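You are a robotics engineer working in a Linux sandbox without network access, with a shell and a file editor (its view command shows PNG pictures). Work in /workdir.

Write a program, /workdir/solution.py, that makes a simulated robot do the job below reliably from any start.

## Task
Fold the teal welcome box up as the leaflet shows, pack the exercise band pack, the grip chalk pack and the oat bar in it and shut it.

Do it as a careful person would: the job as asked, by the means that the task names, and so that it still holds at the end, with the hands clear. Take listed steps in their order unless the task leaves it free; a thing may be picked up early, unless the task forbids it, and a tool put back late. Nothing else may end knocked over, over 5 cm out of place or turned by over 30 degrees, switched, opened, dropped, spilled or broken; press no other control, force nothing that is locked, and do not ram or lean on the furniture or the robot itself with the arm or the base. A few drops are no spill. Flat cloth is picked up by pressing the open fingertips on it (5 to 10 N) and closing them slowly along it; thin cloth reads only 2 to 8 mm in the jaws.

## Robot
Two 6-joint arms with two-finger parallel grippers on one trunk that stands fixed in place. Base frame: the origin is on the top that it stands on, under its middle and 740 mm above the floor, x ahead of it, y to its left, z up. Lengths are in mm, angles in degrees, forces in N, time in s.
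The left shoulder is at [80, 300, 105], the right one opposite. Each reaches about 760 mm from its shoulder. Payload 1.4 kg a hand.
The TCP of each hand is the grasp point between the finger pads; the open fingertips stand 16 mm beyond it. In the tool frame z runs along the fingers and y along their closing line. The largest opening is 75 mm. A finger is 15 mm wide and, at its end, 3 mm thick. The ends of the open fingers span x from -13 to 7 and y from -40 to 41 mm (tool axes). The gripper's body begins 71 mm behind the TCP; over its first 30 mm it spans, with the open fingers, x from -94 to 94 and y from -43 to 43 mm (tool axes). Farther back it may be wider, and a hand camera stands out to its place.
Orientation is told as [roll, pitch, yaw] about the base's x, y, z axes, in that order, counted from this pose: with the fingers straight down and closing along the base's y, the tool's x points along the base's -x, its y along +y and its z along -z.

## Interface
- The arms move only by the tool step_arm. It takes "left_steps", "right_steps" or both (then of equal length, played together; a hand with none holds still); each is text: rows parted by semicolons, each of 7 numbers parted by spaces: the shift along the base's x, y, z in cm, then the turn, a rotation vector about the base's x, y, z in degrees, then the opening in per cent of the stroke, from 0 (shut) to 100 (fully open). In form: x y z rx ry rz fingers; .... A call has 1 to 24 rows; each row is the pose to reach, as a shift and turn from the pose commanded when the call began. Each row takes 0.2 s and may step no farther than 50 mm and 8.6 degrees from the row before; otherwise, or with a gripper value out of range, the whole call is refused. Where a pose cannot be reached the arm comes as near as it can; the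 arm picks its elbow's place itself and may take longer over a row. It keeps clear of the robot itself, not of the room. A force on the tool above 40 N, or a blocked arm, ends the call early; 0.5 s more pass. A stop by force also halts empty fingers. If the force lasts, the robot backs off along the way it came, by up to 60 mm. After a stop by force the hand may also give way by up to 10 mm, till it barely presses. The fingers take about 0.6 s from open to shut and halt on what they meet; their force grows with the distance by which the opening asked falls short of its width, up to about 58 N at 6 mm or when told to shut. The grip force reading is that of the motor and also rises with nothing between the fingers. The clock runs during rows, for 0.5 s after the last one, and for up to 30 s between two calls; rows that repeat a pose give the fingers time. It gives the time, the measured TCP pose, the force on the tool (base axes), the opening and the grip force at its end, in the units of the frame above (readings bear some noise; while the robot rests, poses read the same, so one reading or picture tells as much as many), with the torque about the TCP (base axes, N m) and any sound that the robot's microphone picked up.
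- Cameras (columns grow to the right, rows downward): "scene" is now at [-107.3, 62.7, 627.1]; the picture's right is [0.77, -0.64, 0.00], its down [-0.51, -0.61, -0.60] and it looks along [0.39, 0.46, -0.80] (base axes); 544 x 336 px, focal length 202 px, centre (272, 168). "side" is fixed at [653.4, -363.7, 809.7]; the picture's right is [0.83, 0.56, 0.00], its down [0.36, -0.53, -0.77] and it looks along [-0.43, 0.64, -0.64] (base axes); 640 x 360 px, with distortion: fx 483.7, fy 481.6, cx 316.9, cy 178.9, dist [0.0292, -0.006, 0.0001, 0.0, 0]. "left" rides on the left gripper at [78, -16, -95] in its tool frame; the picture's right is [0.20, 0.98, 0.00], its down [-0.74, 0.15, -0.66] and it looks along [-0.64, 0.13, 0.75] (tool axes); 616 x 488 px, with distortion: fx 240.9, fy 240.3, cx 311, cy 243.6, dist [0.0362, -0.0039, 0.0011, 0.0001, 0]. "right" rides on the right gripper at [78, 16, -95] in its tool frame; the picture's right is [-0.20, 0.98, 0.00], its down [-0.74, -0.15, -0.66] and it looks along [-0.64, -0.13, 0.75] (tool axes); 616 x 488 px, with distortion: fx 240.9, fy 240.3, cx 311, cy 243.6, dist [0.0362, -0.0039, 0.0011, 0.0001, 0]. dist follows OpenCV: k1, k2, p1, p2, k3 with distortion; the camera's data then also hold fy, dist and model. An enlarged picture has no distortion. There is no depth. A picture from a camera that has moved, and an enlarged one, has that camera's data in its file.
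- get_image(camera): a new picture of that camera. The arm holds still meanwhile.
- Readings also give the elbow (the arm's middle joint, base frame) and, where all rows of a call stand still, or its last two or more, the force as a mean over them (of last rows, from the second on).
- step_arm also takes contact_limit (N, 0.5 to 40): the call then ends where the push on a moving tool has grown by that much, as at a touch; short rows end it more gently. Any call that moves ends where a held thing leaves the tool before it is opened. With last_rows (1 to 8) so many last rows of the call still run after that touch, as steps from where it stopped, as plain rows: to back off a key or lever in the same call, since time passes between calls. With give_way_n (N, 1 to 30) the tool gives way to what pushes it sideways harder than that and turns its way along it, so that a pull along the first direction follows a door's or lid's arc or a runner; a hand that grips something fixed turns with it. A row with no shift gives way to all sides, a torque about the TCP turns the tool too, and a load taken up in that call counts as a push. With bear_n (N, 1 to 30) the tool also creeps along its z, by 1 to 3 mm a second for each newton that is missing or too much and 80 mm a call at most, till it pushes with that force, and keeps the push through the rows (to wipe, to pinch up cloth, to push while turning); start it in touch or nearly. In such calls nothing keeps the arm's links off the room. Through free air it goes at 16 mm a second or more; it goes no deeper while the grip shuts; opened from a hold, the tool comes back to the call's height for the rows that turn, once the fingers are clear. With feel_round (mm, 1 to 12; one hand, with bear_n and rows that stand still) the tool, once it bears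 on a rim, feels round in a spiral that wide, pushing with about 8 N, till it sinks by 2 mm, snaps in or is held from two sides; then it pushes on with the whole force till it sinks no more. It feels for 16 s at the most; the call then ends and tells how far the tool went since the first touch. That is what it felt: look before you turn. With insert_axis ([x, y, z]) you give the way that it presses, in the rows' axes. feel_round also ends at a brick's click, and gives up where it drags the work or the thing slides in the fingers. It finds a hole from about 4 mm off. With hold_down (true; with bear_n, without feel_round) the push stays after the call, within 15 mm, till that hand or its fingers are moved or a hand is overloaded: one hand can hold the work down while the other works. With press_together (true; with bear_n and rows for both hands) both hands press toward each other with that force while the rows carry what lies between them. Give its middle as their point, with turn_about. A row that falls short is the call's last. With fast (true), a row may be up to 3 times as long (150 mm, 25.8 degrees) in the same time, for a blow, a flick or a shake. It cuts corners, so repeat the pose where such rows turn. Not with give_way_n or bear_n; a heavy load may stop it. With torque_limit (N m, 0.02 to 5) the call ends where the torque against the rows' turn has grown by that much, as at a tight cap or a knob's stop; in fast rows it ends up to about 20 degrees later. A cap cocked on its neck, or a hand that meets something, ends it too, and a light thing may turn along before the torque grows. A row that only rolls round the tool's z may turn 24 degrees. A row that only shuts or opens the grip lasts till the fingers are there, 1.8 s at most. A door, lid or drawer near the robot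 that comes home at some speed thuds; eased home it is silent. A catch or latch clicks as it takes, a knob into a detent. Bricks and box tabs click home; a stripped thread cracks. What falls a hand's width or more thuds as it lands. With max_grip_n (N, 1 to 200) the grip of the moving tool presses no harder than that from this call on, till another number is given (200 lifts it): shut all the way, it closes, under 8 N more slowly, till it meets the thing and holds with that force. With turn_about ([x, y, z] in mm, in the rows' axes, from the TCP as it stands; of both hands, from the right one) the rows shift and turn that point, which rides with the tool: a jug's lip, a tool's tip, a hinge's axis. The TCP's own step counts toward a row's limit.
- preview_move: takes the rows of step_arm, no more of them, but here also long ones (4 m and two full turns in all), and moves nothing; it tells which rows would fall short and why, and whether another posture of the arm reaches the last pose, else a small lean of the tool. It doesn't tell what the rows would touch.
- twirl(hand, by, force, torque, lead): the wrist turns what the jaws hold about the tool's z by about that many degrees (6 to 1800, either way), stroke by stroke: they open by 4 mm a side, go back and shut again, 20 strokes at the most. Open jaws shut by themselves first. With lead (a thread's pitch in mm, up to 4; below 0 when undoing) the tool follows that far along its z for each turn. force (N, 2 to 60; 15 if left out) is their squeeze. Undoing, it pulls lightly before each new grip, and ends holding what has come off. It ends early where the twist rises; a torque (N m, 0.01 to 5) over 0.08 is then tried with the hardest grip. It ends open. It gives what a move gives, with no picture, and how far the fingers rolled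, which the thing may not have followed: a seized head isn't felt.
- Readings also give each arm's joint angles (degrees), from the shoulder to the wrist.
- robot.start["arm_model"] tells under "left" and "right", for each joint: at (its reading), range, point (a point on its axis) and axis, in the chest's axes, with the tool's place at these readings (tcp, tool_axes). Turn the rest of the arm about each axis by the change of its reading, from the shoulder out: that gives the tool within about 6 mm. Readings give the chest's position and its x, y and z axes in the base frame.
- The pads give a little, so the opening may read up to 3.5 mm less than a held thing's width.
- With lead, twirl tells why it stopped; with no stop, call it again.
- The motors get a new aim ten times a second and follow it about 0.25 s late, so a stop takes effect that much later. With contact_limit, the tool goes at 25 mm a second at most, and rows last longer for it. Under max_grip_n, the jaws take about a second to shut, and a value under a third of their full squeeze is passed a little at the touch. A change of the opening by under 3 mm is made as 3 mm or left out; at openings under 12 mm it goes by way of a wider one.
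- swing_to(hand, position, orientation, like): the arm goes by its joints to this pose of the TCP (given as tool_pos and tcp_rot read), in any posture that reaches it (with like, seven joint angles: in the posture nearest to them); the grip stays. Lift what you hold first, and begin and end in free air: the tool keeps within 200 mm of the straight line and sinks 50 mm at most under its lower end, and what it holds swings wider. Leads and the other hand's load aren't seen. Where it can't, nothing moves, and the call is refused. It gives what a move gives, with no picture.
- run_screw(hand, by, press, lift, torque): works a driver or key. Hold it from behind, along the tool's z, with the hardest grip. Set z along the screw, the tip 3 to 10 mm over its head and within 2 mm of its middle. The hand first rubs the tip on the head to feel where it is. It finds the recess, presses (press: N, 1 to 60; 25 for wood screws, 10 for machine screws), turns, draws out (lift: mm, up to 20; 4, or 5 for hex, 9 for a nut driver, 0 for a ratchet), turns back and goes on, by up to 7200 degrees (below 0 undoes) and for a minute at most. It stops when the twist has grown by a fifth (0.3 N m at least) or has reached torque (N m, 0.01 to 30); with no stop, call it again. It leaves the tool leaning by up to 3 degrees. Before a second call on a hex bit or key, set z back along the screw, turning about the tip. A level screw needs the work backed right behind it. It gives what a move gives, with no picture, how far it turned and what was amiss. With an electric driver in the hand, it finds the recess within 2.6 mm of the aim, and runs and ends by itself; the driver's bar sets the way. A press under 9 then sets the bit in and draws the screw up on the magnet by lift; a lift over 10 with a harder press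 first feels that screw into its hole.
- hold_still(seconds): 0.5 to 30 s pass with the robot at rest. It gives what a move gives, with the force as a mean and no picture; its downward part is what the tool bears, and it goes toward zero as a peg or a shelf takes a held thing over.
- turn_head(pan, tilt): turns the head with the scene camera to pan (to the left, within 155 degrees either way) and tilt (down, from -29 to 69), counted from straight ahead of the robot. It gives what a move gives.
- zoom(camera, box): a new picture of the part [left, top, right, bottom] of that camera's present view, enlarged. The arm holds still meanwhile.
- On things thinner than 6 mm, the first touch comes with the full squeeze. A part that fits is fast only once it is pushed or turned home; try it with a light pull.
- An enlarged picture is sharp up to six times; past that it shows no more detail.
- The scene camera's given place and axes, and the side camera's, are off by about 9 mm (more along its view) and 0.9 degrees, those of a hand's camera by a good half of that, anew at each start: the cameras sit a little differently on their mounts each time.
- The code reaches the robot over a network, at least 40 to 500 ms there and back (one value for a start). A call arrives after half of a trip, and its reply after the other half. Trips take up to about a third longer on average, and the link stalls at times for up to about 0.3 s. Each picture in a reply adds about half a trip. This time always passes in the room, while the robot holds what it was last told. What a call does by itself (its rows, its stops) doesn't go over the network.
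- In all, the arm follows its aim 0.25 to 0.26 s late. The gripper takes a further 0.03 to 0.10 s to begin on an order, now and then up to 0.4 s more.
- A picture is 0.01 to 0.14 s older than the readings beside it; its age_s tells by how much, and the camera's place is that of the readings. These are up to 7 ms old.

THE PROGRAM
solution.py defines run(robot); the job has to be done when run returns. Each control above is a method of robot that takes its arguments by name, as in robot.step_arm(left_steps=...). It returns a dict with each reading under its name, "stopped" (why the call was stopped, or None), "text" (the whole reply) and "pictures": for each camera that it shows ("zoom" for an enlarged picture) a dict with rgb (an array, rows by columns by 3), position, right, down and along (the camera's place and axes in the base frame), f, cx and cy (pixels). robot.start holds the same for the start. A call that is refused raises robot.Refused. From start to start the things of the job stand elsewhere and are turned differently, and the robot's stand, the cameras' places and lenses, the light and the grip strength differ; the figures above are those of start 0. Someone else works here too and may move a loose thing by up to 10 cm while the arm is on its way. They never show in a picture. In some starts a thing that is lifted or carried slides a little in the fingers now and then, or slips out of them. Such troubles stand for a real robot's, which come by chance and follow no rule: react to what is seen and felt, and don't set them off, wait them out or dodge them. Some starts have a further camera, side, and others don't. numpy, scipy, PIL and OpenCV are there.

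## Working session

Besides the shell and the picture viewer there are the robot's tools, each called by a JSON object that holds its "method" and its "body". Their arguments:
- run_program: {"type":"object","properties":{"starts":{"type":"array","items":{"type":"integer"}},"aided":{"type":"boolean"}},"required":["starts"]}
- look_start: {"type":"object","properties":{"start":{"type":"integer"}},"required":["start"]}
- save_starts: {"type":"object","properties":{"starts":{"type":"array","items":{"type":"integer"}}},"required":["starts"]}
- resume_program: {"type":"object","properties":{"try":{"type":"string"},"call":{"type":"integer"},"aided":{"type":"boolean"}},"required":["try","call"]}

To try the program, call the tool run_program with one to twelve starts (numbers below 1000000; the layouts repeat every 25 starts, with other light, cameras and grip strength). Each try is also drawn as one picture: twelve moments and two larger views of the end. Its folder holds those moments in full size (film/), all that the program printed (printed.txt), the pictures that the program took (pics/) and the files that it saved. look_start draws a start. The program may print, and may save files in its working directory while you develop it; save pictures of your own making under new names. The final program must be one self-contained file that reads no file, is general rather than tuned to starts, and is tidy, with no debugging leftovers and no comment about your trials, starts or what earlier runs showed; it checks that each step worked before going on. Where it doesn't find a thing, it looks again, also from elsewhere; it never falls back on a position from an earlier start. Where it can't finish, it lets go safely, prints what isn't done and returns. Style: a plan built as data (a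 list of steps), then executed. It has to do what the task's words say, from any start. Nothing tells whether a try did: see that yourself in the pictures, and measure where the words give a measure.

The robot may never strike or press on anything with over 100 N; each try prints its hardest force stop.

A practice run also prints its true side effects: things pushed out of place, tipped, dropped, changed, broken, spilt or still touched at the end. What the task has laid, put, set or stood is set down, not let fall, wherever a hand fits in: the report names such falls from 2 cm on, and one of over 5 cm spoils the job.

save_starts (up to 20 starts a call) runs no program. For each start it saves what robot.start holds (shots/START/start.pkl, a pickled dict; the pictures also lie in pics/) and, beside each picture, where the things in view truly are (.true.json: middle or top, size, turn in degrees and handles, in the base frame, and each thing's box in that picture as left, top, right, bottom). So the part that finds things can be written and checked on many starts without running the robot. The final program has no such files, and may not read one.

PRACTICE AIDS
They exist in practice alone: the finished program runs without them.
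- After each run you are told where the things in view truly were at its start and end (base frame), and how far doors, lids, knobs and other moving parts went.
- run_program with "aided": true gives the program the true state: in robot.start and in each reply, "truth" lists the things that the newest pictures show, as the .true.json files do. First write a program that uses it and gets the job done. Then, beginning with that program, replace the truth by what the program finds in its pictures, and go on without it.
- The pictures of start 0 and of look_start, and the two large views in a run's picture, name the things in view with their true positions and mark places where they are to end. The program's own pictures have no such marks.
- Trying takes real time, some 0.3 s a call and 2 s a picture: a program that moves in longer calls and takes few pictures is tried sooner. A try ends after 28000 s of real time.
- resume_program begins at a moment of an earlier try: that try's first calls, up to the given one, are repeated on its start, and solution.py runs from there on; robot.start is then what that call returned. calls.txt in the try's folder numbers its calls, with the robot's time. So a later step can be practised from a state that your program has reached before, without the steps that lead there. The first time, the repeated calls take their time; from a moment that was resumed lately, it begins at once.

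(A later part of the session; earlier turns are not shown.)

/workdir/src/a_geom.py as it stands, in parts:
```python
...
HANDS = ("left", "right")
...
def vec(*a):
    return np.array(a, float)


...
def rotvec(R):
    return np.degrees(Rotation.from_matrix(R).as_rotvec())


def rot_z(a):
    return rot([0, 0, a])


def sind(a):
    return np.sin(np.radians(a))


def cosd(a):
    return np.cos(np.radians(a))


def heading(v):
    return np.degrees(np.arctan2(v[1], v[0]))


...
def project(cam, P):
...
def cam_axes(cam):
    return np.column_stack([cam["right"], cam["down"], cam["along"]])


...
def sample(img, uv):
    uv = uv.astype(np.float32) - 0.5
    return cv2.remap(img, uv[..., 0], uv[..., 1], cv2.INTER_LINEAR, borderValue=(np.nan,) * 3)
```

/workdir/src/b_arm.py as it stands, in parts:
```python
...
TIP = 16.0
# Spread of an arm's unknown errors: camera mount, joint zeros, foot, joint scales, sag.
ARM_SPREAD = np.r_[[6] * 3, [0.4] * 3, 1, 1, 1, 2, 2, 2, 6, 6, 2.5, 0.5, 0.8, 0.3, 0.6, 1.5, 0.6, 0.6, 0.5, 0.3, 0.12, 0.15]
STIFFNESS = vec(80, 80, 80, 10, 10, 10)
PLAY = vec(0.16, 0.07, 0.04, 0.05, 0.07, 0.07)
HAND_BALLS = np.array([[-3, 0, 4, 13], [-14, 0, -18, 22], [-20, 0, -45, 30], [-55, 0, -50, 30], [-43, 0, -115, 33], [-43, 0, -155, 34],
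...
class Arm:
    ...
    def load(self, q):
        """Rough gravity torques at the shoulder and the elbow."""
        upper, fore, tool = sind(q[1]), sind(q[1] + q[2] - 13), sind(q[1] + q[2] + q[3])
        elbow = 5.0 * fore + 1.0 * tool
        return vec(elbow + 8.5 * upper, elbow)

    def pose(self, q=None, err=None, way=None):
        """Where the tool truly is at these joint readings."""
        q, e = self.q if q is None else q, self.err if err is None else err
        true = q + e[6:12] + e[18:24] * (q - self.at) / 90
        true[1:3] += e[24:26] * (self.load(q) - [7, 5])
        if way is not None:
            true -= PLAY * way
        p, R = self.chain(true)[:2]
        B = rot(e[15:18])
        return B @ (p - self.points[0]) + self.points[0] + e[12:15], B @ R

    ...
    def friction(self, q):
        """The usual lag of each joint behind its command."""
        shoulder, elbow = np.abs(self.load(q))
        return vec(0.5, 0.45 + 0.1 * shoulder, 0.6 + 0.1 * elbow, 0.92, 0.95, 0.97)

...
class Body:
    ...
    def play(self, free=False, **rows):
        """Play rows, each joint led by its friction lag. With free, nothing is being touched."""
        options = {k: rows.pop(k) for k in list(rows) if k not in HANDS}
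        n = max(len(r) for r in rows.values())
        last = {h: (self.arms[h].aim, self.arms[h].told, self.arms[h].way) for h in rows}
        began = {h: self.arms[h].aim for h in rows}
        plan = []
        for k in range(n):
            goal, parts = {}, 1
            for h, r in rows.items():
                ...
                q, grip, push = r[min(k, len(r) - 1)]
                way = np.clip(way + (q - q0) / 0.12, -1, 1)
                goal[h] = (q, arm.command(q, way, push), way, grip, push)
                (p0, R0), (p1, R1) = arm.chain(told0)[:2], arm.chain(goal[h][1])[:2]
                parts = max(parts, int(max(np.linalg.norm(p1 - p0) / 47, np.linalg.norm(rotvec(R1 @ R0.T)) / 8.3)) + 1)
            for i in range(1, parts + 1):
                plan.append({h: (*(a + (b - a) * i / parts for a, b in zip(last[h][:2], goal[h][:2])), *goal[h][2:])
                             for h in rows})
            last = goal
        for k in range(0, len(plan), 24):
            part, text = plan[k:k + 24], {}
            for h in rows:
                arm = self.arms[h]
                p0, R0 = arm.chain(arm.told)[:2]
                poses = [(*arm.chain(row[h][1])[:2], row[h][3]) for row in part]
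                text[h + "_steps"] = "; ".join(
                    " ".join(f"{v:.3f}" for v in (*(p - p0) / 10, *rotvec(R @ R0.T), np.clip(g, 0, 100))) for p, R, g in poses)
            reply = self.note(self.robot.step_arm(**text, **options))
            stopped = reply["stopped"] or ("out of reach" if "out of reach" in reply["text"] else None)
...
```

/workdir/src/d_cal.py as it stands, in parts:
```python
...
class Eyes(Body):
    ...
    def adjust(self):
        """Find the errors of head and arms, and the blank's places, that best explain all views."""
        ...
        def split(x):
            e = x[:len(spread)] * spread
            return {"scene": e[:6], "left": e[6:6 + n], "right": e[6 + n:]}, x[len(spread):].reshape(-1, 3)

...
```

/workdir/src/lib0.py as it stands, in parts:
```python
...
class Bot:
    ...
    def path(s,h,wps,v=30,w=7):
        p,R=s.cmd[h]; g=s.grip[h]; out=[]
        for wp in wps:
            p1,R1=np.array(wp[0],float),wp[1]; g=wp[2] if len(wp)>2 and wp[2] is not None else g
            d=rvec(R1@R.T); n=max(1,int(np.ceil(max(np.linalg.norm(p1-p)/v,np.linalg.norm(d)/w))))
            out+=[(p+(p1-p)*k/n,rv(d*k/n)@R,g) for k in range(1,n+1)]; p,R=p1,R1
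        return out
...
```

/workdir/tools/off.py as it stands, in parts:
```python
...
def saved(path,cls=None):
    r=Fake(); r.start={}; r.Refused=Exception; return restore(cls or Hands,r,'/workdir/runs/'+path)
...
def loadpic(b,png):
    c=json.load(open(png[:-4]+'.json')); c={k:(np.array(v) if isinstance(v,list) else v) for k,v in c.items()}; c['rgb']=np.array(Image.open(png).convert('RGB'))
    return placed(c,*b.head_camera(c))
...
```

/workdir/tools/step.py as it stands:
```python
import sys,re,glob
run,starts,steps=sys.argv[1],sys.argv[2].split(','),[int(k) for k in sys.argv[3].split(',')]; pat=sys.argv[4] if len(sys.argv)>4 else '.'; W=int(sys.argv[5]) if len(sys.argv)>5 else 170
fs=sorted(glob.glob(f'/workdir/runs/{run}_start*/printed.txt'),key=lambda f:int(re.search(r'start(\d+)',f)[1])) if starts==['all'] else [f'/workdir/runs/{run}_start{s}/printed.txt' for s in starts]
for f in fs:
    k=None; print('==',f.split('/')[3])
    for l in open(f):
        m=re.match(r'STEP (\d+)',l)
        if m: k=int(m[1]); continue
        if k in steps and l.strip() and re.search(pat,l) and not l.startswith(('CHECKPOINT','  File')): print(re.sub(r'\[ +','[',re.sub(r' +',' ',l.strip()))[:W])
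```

```bash
cd /workdir && cat > tmp/hd.py <<'E'
exec(open('/workdir/tools/off.py').read())
for s in (2,6,12):
    b=saved(f'063_start{s}/dense.pkl',Job); T=b.robot.T['box']; box=vec(*T['centre'][:2],T['yaw']+90)
    t0=[t for t in json.load(open(f'/workdir/shots/{s}/pics/000_scene.true.json')) if t['name']=='teal welcome box'][0] if os.path.exists(f'/workdir/shots/{s}/pics/000_scene.true.json') else None
    print(s,b.head_err,b.places[-1],box,b.places[0],t0 and (t0['centre'],t0['yaw']))
    for source,st,k,p,A,w in b.views:
        if source!='scene': continue
        pl=b.places[k]; R=rot_z(pl[2]); G=cam_axes(st); at=R@p+[*pl[:2],0]; C=np.linalg.inv(w.T@w)
        print('  k',k,'yaw %d'%pl[2],'pan %d tilt %d f%d'%(heading(st['along']),np.degrees(np.arcsin(-st['along'][2])),st['f']),'pos',st['position'],'err(cam axes)',G.T@(at-st['position']),rotvec(G.T@R@A),'sd',np.sqrt(np.diag(C))[:3])
E
python3 tmp/hd.py; ls shots/2 shots/2/pics | head -20
```

```text
shots/2:
pics
start.pkl

shots/2/pics:
000_left.json
000_left.png
000_left.true.json
000_right.json
000_right.png
000_right.true.json
000_scene.json
000_scene.png
000_scene.true.json
000_side.json
000_side.png
000_side.true.jsonTraceback (most recent call last):
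  File "/workdir/tmp/hd.py", line 4, in <module>
    t0=[t for t in json.load(open(f'/workdir/shots/{s}/pics/000_scene.true.json')) if t['name']=='teal welcome box'][0] if os.path.exists(f'/workdir/shots/{s}/pics/000_scene.true.json') else None
                                                                                      ~^^^^^^^^
TypeError: string indices must be integers, not 'str'
```

```bash
cd /workdir && sed -i "s/^    t0=.*/    t0=None/" tmp/hd.py && python3 tmp/hd.py
```

```text
2 [-1.6 -1.2 10.3 -0.1 -0.1  0.5] [276.1  35.1 -90.4] [285.  31. 268.] [230.9 227.2 164.2] None
  k 0 yaw 164 pan 34 tilt 60 f582 pos [-100.3   41.1  616.9] err(cam axes) [-5.4 -0.  10.6] [-0.   0.2  0.3] sd [1.  0.8 0.6]
  k 1 yaw -165 pan 19 tilt 61 f559 pos [-92.9  23.5 615.7] err(cam axes) [-2.7  6.1 12.4] [ 0.4 -0.   0.4] sd [0.9 0.9 0.7]
  k 2 yaw -103 pan 14 tilt 61 f568 pos [-91.7  17.6 615.2] err(cam axes) [ 1.7 -2.   9.5] [-0.2 -0.4  0.6] sd [0.8 0.7 0.6]
  k 3 yaw -90 pan 4 tilt 62 f578 pos [-90.7   5.1 614.2] err(cam axes) [-0.5 -3.3  9.6] [-0.3 -0.2  0.5] sd [0.8 0.7 0.6]
  k 3 yaw -90 pan 0 tilt 55 f582 pos [-81.8   0.  622.8] err(cam axes) [9.6 2.1 6.8] [-0.3 -1.2 -1.2] sd [0.9 0.7 0.6]
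  k 3 yaw -90 pan 25 tilt 53 f555 pos [-86.2  35.2 626.9] err(cam axes) [7.4 3.8 5.1] [-0.2 -1.4 -1. ] sd [0.8 0.7 0.6]
  k 3 yaw -90 pan 48 tilt 56 f511 pos [-108.5   57.3  621.5] err(cam axes) [5.1 4.7 3.9] [-0.1 -1.5 -0.9] sd [0.8 0.7 0.7]
  k 3 yaw -90 pan -25 tilt 53 f560 pos [-86.3 -35.1 626.7] err(cam axes) [10.3 -1.4  9.2] [-0.3 -1.1 -1.3] sd [0.9 0.7 0.6]
  k 3 yaw -90 pan 0 tilt 47 f570 pos [-72.1  -0.2 635.2] err(cam axes) [9.6 0.9 7. ] [-0.4 -1.4 -1. ] sd [0.9 0.8 0.6]
  k 3 yaw -90 pan 0 tilt 62 f578 pos [-90.7   0.  614.1] err(cam axes) [10.   2.   6.8] [-0.3 -1.1 -1.2] sd [0.8 0.7 0.6]
  k 3 yaw -90 pan -37 tilt 56 f545 pos [-99.2 -47.5 621.5] err(cam axes) [10.  -2.6 10.1] [-0.3 -0.9 -1.4] sd [0.8 0.7 0.6]
6 [-6.7  1.5 -1.4 -0.7  0.4 -0.3] [266.   40.9 -90.4] [283.  41. 268.] [231.6 187.6 169.6] None
  k 0 yaw 169 pan 34 tilt 60 f577 pos [-100.4   41.1  616.9] err(cam axes) [-10.4   5.1  -0.4] [-0.4  0.7 -0.4] sd [1.  0.9 0.7]
  k 1 yaw -147 pan 15 tilt 61 f557 pos [-92.1  19.4 615.2] err(cam axes) [-2.1  9.6  0.4] [-0.  -0.  -0.1] sd [0.9 1.  0.7]
  k 2 yaw -100 pan 9 tilt 62 f574 pos [-91.   12.  614.7] err(cam axes) [-5.8 -0.1 -1.8] [-0.9  0.3 -0.2] sd [0.9 0.7 0.6]
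  k 3 yaw -90 pan 2 tilt 62 f585 pos [-90.7   2.5 614.1] err(cam axes) [-7.4 -0.5 -1.9] [-0.9  0.4 -0.3] sd [0.9 0.8 0.6]
  k 3 yaw -90 pan 0 tilt 55 f585 pos [-81.6   0.  623. ] err(cam axes) [ 4.   5.1 -6. ] [-0.9 -0.7 -2.1] sd [0.9 0.8 0.6]
  k 3 yaw -90 pan 25 tilt 53 f565 pos [-86.2  35.  626.8] err(cam axes) [-1.4  8.4 -8.3] [-0.8 -0.9 -1.8] sd [0.8 0.7 0.6]
  k 3 yaw -90 pan 47 tilt 56 f523 pos [-108.4   57.2  621.5] err(cam axes) [-6.4  9.8 -9.4] [-0.7 -1.  -1.7] sd [0.8 0.7 0.8]
  k 3 yaw -90 pan -25 tilt 53 f565 pos [-86.2 -35.3 626.9] err(cam axes) [ 6.1  0.2 -2.3] [-0.9 -0.5 -2.2] sd [0.9 0.8 0.6]
  k 3 yaw -90 pan 0 tilt 47 f574 pos [-72.   -0.1 635.2] err(cam axes) [ 4.1  3.9 -6.1] [-0.9 -0.9 -1.9] sd [0.9 0.8 0.6]
  k 3 yaw -90 pan 0 tilt 62 f585 pos [-90.7  -0.1 614.1] err(cam axes) [ 4.   6.  -5.6] [-0.9 -0.5 -2.2] sd [0.9 0.7 0.6]
  k 3 yaw -90 pan -38 tilt 56 f548 pos [-99.2 -47.7 621.8] err(cam axes) [ 6.7 -2.4 -0.4] [-0.8 -0.3 -2.4] sd [0.9 0.7 0.6]
12 [ 6.4 -1.1 17.  -0.1 -0.5 -0.3] [281.9  36.6 -88.4] [282.  35. -88.] [ 199.2  217.3 -166.3] None
  k 0 yaw -166 pan 34 tilt 60 f561 pos [-100.3   41.2  616.9] err(cam axes) [-0.3  5.9 18. ] [ 0.5  0.1 -0.5] sd [1.  1.3 0.7]
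  k 1 yaw -138 pan 18 tilt 61 f541 pos [-92.7  22.9 615.6] err(cam axes) [ 9.7  5.5 18.1] [ 0.4 -0.8 -0.2] sd [1.  1.2 0.7]
  k 2 yaw -102 pan 12 tilt 62 f561 pos [-91.6  14.9 614.7] err(cam axes) [ 9.1 -2.9 16.2] [-0.3 -0.7 -0.2] sd [1.  0.8 0.6]
  k 3 yaw -88 pan 3 tilt 62 f576 pos [-90.8   4.7 614.1] err(cam axes) [ 6.1 -5.5 15.9] [-0.5 -0.4 -0.3] sd [0.9 0.8 0.7]
  k 3 yaw -88 pan 0 tilt 55 f576 pos [-81.8   0.1 622.8] err(cam axes) [ 6.1 -6.  17. ] [-0.6 -0.4 -0.3] sd [1.  0.8 0.7]
  k 3 yaw -88 pan 25 tilt 53 f551 pos [-86.2  35.2 626.9] err(cam axes) [ 8.2 -4.8 17.1] [-0.4 -0.6 -0.1] sd [0.9 0.8 0.7]
  k 3 yaw -88 pan 47 tilt 56 f506 pos [-108.4   57.3  621.5] err(cam axes) [ 9.5 -4.2 16.1] [-0.3 -0.7 -0. ] sd [0.8 0.8 0.8]
  k 3 yaw -88 pan -25 tilt 53 f559 pos [-86.2 -35.1 626.8] err(cam axes) [ 3.5 -5.5 17.6] [-0.5 -0.2 -0.5] sd [0.9 0.8 0.7]
  k 3 yaw -88 pan 0 tilt 47 f567 pos [-72.   -0.  635.3] err(cam axes) [ 6.1 -5.4 18.4] [-0.5 -0.4 -0.2] sd [1.  0.9 0.7]
  k 3 yaw -88 pan 0 tilt 62 f575 pos [-90.7  -0.  614.1] err(cam axes) [ 5.4 -5.6 16. ] [-0.5 -0.4 -0.3] sd [1.  0.8 0.7]
  k 3 yaw -88 pan -37 tilt 56 f543 pos [-99.1 -47.5 621.7] err(cam axes) [ 2.2 -4.4 17. ] [-0.4 -0.1 -0.5] sd [0.9 0.8 0.7]
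```

```bash
cd /workdir && python3 tools/step.py 062 6,1,9 8,9 'pack|touch|shut|STOP|TEXT|Trouble' 150; python3 tools/step.py 062 5 4 . 150 | head -12;  python3 tools/step.py 062 8 all 2>/dev/null; grep -h -B1 -A1 "passed its limit" runs/062_start{5,8}/printed.txt | cut -c1-130; sed -n '153,158p' runs/062_start5/calls.txt
```

```text
== 062_start6
pack exercise band pack (array([3.2, 522.4, 103.3]), np.float64(0.8530997225222289))
touch [3.2 522.4 16.1] [4.2 522. 16.1]
raise Trouble("not picked")
<run_path>.Trouble: not picked
6#272 box 283,-9,2 y0 t0 bw | 7#315 box 277,-3,2 y-4 t0 b | FAILED 8 pack the exercise band pack: not picked | 8#325 box 277,-3,2 y-4 t0 b
== 062_start1
pack exercise band pack (array([41.8, 469.6, 273.8]), np.float64(0.7370894401868132))
pack exercise band pack (array([41.8, 470.2, 93.9]), np.float64(0.860402451911272))
touch [41.2 479.7 6.4] [41.7 474.7 6.4]
shut 41.4 7.1
pack grip chalk pack (array([132. , 469.3, 91. ]), np.float64(0.549212462914161))
touch [132. 469.3 7. ] [126.8 464.7 7. ]
shut 0.0 0.0
raise Trouble("not picked")
<run_path>.Trouble: not picked
7#303 box 279,3,2 y0 t0 bw? | 8#327 box 279,3,2 y0 t0 bw= | FAILED 9 pack the grip chalk pack: not picked | 9#341 box 279,3,2 y0 t0 bw=
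== 062_start9
pack exercise band pack (array([23.2, 611.2, 254.6]), np.float64(0.37964483696498635))
touch [23.2 611.2 9.1] [21.7 609.2 9.1]
shut 41.4 7.4
pack grip chalk pack (array([107.4, 581.8, 71.5]), np.float64(0.6551791787246999))
touch [107.4 581.8 8.8] [107.5 579.9 8.8]
shut 39.8 6.6
== 062_start5
STOP call 156 stopped in row 3 (right hand): the force on the tool passed its limit at 40 N (the reading
sweep 15 f1.5 lag-7.5 #162 l[48.1 126.4 18.8] F[3.2 0.4 -0.3] g0.0
sweep 51 f0.5 lag-2.8 #163 l[27.1 116.6 23.3] F[2.4 0.4 0.1] g0.0
sweep 87 f0.0 lag-0.4 #164 l[19.7 91.5 28.8] F[2.1 0.3 -0.2] g0.0
sweep 123 f0.0 lag1.5 #165 l[20.9 66.1 26.3] F[-1.1 1.6 -0.8] g0.0
sweep 160 f0.3 lag-0.5 #166 l[41.3 50.1 22.9] F[-2.8 1.4 0.3] g0.0
seen #170 [275.8 -3.1 -1.1] 136/277 f=77(0.3,35/72) b=76(0.3,2/4) lbe=97(1.6,1/8) | box 291,-4,2 y-1 t0 bw=75 fw=77 lbe=8
sweep 15 f1.5 lag-4.2 #173 l[-51.1 123.7 21.6] F[-3. 0.4 -1.4] g0.0
sweep 51 f1.1 lag2.3 #174 l[-32.8 114.7 24.3] F[-2.5 0.8 -2.1] g0.0
sweep 87 f1.4 lag1.8 #175 l[-20.8 95.2 26.5] F[-3.2 2.5 -1.7] g0.0
sweep 123 f1.8 lag-1.0 #176 l[-22.7 69.6 25.5] F[-1.6 3.4 -1. ] g0.0
STEP 4 fold the left ears in t=312 cpu=22
STOP call 156 stopped in row 3 (right hand): the force on the tool passed its limit at 40 N (the reading
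    sweep 15 f1.5 lag-7.5 #162 l[ 48.1 126.4  18.8] F[ 3.2  0.4 -0.3] g0.0 
--
tips True
STOP call 61 stopped in row 1 (left hand): the force on the tool passed its limit at 40 N (the readings
ANCHOR left [-2.1 -0.2  0.5  1.7 -1.9 -2.3]
153 321.3 s step_arm
154 322.3 s step_arm
155 323.2 s step_arm
156 324.8 s step_arm
157 325.7 s step_arm
158 326.7 s step_arm
```

```bash
cd /workdir && cat > tmp/sag.py <<'E'
exec(open('/workdir/tools/off.py').read())
D=pickle.load(open('/workdir/tmp/D.pkl','rb')); np.set_printoptions(precision=2)
for h in HANDS:
    q=np.vstack([d['q'] for d in D if d['h']==h]); tq=np.vstack([d['tq'] for d in D if d['h']==h]); ph=q[:,1:4].sum(1); a=saved('063_start2/dense.pkl',Job).arms[h]
    for j,X in ((3,[sind(ph),sind(ph)*sind(q[:,4])]),(4,[cosd(ph)*cosd(q[:,4])]),(1,[np.array([a.load(x)[0] for x in q])])):
        X=np.array(X).T; c=np.linalg.lstsq(X,tq[:,j],rcond=None)[0]; print(h,j,c,'rms',np.std(tq[:,j]-X@c),'of',np.std(tq[:,j]))
def find_edge(cam):
    xs, ys = np.arange(250.0, 450), np.arange(-330.0, 331, 10)
    X, Y = np.meshgrid(xs, ys, indexing="ij")
    light = np.log(sample(cv2.GaussianBlur(cam["rgb"].astype(np.float32), (0, 0), 0.6), project(cam, np.dstack([X, Y, X * 0]))) + 8)
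    step = np.percentile(np.nan_to_num(np.linalg.norm(light[10:] - light[:-10], axis=2)), 40, axis=1)
    step = np.convolve(step, np.ones(7) / 7, "same")
    return xs[5 + step.argmax()], step.max(), np.delete(step, range(max(0,step.argmax()-15), min(len(step),step.argmax()+15))).max()
for s in (1,2,3,4,5,6,7,8,9,11):
    b=saved(f'062_start{s}/s1.pkl',Job); fs=sorted(glob.glob(f'/workdir/runs/062_start{s}/pics/*_scene.png')); T=b.robot.T['box']
    print(s,'gauge',b.box[0]-T['centre'][0],[np.round(find_edge(loadpic(b,f)),2) for f in fs[1:6:2]])
E
python3 tmp/sag.py
```

```text
left 3 [1.06 0.72] rms 0.07911346335196129 of 0.41069489713368534
left 4 [-0.7] rms 0.07518030207899266 of 0.3400670965203716
left 1 [1.02] rms 0.5191300718269249 of 2.499928150144933
right 3 [0.49 1.33] rms 0.08287974662446362 of 0.4238093006724921
right 4 [-0.69] rms 0.08297255391121197 of 0.31201396743841214
right 1 [1.01] rms 0.4903780248239149 of 2.658808194516172
1 gauge -11.404515982845169 [array([331.  ,   0.89,   0.12]), array([331.  ,   0.11,   0.08]), array([441.  ,   0.09,   0.08])]
2 gauge -3.0032802780506813 [array([334.  ,   0.99,   0.09]), array([336.  ,   0.79,   0.11]), array([437.  ,   0.1 ,   0.08])]
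3 gauge -0.2308363491944192 [array([344.  ,   0.89,   0.09]), array([426.  ,   0.09,   0.08]), array([438.  ,   0.09,   0.08])]
4 gauge -2.2783844131240585 [array([338.  ,   1.06,   0.14]), array([337.  ,   0.4 ,   0.09]), array([438.  ,   0.08,   0.08])]
5 gauge -14.337981955492921 [array([326.  ,   1.15,   0.09]), array([325.  ,   0.91,   0.09]), array([432.  ,   0.09,   0.07])]
6 gauge -8.470183242933501 [array([329.  ,   0.91,   0.11]), array([332.  ,   0.2 ,   0.08]), array([430.  ,   0.09,   0.07])]
7 gauge -5.027154526205891 [array([335.  ,   1.28,   0.14]), array([338.  ,   0.18,   0.06]), array([371.  ,   0.07,   0.06])]
8 gauge -11.218682889325578 [array([332.  ,   0.75,   0.13]), array([329.  ,   0.21,   0.13]), array([434.  ,   0.09,   0.09])]
9 gauge -7.63071809669799 [array([331.  ,   1.08,   0.11]), array([333.  ,   0.14,   0.09]), array([434.  ,   0.1 ,   0.08])]
11 gauge -6.516551520765347 [array([333.  ,   0.97,   0.11]), array([332.  ,   0.69,   0.1 ]), array([338.  ,   0.1 ,   0.08])]
```

```bash
cd /workdir && cp -r src old/src_063 && python3 - <<'E'
import re
p='/workdir/src/b_arm.py'
s=open('/workdir/src/a_geom.py').read()+'\0'+open(p).read()
def rep(a,b,n=1):
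    global s
    assert s.count(a)>=1,a
    s=s.replace(a,b) if n==0 else s.replace(a,b,n)
rep('''# Spread of an arm's unknown errors: camera mount, joint zeros, foot, joint scales, sag.
ARM_SPREAD = np.r_[[6] * 3, [0.4] * 3, 1, 1, 1, 2, 2, 2, 6, 6, 2.5, 0.5, 0.8, 0.3, 0.6, 1.5, 0.6, 0.6, 0.5, 0.3, 0.12, 0.15]''',
'''# Spread of an arm's unknown errors: camera mount, joint zeros, foot.
ARM_SPREAD = np.r_[[5] * 3, [0.4] * 3, 1, 1, 1, 2.5, 2.5, 2.5, 6, 4, 2.5, 0.4, 0.6, 0.3]''')
rep('PLAY = vec(0.16, 0.07, 0.04, 0.05, 0.07, 0.07)','SAG = vec(0, 0.05, 0.03, 0.26, 0.45, 0)      # degrees that a link yields to one N m\nPLAY = vec(0.17, 0.04, 0.01, 0.07, 0.11, 0.1)')
rep('''        """Rough gravity torques at the shoulder and the elbow."""
        upper, fore, tool = sind(q[1]), sind(q[1] + q[2] - 13), sind(q[1] + q[2] + q[3])
        elbow = 5.0 * fore + 1.0 * tool
        return vec(elbow + 8.5 * upper, elbow)''','''        """Rough gravity torques at the joints."""
        pitch = q[1] + q[2] + q[3]
        elbow = 5.0 * sind(q[1] + q[2] - 13) + sind(pitch)
        return vec(0, elbow + 8.5 * sind(q[1]), elbow, sind(pitch) * (0.8 + sind(q[4])), -0.7 * cosd(pitch) * cosd(q[4]), 0)''')
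rep('''        true = q + e[6:12] + e[18:24] * (q - self.at) / 90
        true[1:3] += e[24:26] * (self.load(q) - [7, 5])
''','''        load = self.load(q)
        true = q + e[6:12] + SAG * (load - [0, 7, 5, 0, 0, 0])
        true[3] += 0.15 * np.tanh(8 * load[3])
''')
rep("shoulder, elbow = np.abs(self.load(q))","shoulder, elbow = np.abs(self.load(q)[1:3])")
rep('''            last = goal
        for k in range(0, len(plan), 24):''','''            last = goal
        plan += plan[-1:] * (3 if free else 2)
        for k in range(0, len(plan), 24):''')
rep('''"""Play rows, each joint led by its friction lag. With free, nothing is being touched."""''','''"""Play rows, each joint led by its friction lag, and let the joints settle. With free, nothing is being touched."""''')
a,b=s.split('\0'); open('/workdir/src/a_geom.py','w').write(a); open(p,'w').write(b)
E
cat > tmp/prior.py <<'E'
exec(open('/workdir/tools/off.py').read())
D=pickle.load(open('/workdir/tmp/D.pkl','rb')); es=[]; np.set_printoptions(precision=1)
for s in (2,3,5,6,7,12):
    b=saved(f'063_start{s}/dense.pkl',Job); vs=[]
    for h in HANDS:
        d=[d for d in D if d['s']==s and d['h']==h][0]; b.arms[h].err=b.arms[h].err[:18]
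        hv=[v for v in b.views if v[0]==h][-len(d['q']):]; old=[v[1][0] for v in hv]
        vs+=[(v[0],(q if s not in (12,) else (q+o)/2,v[1][1]),0,*v[3:]) for v,q,o in zip(hv,d['q'],old)]
    b.views=vs+[(v[0],v[1],0,*v[3:]) for v in b.views[-7:] if v[0]=='scene']; b.places=b.places[-1:]; b.adjust(); fit=b.adjust()
    T=b.robot.T['box']; print(s,'gauge',b.box[:2]-T['centre'][:2],'head',b.head_err,'tips',np.abs(fit.fun[42+6*len(b.views):]).reshape(-1,4).max(1))
    for h in HANDS: es.append(b.arms[h].err)
    full={h:b.arms[h].err.copy() for h in HANDS}; box=b.box.copy(); allv=list(b.views); rng=np.random.default_rng(0); out=[]
    for n in (7,11):
        b.views=[[v for v in allv if v[0]==h][i] for h in HANDS for i in rng.choice(40,n,replace=False)]+allv[-1:]; b.adjust()
        for h in HANDS:
            a=b.arms[h]; d=[]
            for v in allv:
                if v[0]!=h: continue
                f=lambda e,bx:rot_z(-bx[2])@((lambda p,R:p+R[:,2]*TIP)(*a.pose(v[1][0],e))-[*bx[:2],0])
                d.append(np.linalg.norm(f(a.err,b.box)-f(full[h],box)))
            out.append('%d%s %.1f/%.1f'%(n,h[0],np.mean(d),np.max(d)))
    print('   ',*out)
print('mean',np.mean(es,0),'\nsd  ',np.std(es,0))
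E
python3 tmp/prior.py
```

```text
2 gauge [-0.7 -0. ] head [ 4.7 -2.7 11.6 -0.2 -0.4 -0. ] tips [ 1.7  1.1  1.7  1.8 23.2  1.4  1.1]
    7l 0.9/1.4 7r 1.2/2.4 11l 0.5/0.8 11r 0.4/0.9
3 gauge [-2.5  0.6] head [  7.3 -12.3  10.1   0.    0.1   0.4] tips [ 0.8  2.1  0.9  4.8  1.1 73.2]
    7l 0.6/1.3 7r 0.6/1.0 11l 0.6/0.9 11r 0.5/1.1
5 gauge [-0.5  0.9] head [  4.  -12.8  15.6  -1.2  -0.1  -1.1] tips [ 4.6  1.9 35.2  8.3  1.6  1.8  2. ]
    7l 1.6/1.9 7r 1.0/1.9 11l 0.7/1.4 11r 0.9/1.5
6 gauge [-1.4  0.4] head [-5.6 -4.7  3.3 -0.8  0.1 -0.8] tips [ 2.5  0.4  2.8  4.5  3.4  0.4  3.2 21.5  3.4]
    7l 0.9/1.7 7r 1.0/1.8 11l 0.4/0.5 11r 0.7/1.0
7 gauge [-1.6 -0.1] head [ -1.   -8.3 -17.8  -0.7  -0.7   0.3] tips [ 1.2  1.8  8.2  2.   2.4  3.4  1.9 11.8]
    7l 1.0/2.0 7r 0.5/1.0 11l 0.8/1.2 11r 0.7/1.2
12 gauge [-0.7  0.3] head [ 6.4 -3.1 17.7 -0.4 -0.4 -0.2] tips [ 1.2  0.9  1.1  4.6  1.2 21.4  1.4]
    7l 0.9/1.9 7r 1.0/1.8 11l 0.4/0.9 11r 0.9/1.2
mean [ 2.2 -0.3 -2.1 -0.  -0.1 -0.  -0.1  0.3  0.6 -0.1 -0.3  0.2  1.7  0.7 -0.9  0.  -0.7  0. ] 
sd   [3.8 3.  3.5 0.3 0.3 0.4 0.3 0.2 0.4 1.8 1.2 2.2 7.9 1.6 1.4 0.2 0.3 0. ]
```

```bash
cd /workdir; ls; wc -l src/*.py; cat mk.sh
```

```text
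__pycache__
exp
mk.sh
old
pics
runs
shots
solution.py
src
start0
tmp
tools
  100 src/a_geom.py
  282 src/b_arm.py
   29 src/box0.py
  304 src/c_vis.py
  228 src/d_cal.py
   63 src/dev.py
  106 src/e_act.py
  301 src/f_fold.py
  111 src/g_pack.py
  108 src/h_lid.py
  126 src/i_job.py
   94 src/lib0.py
   14 src/tips0.py
   37 src/vis0.py
 1903 total
#!/bin/bash
cd /workdir; cat src/[a-z]_*.py src/dev.py "$@" > solution.py && python3 -m py_compile solution.py
```

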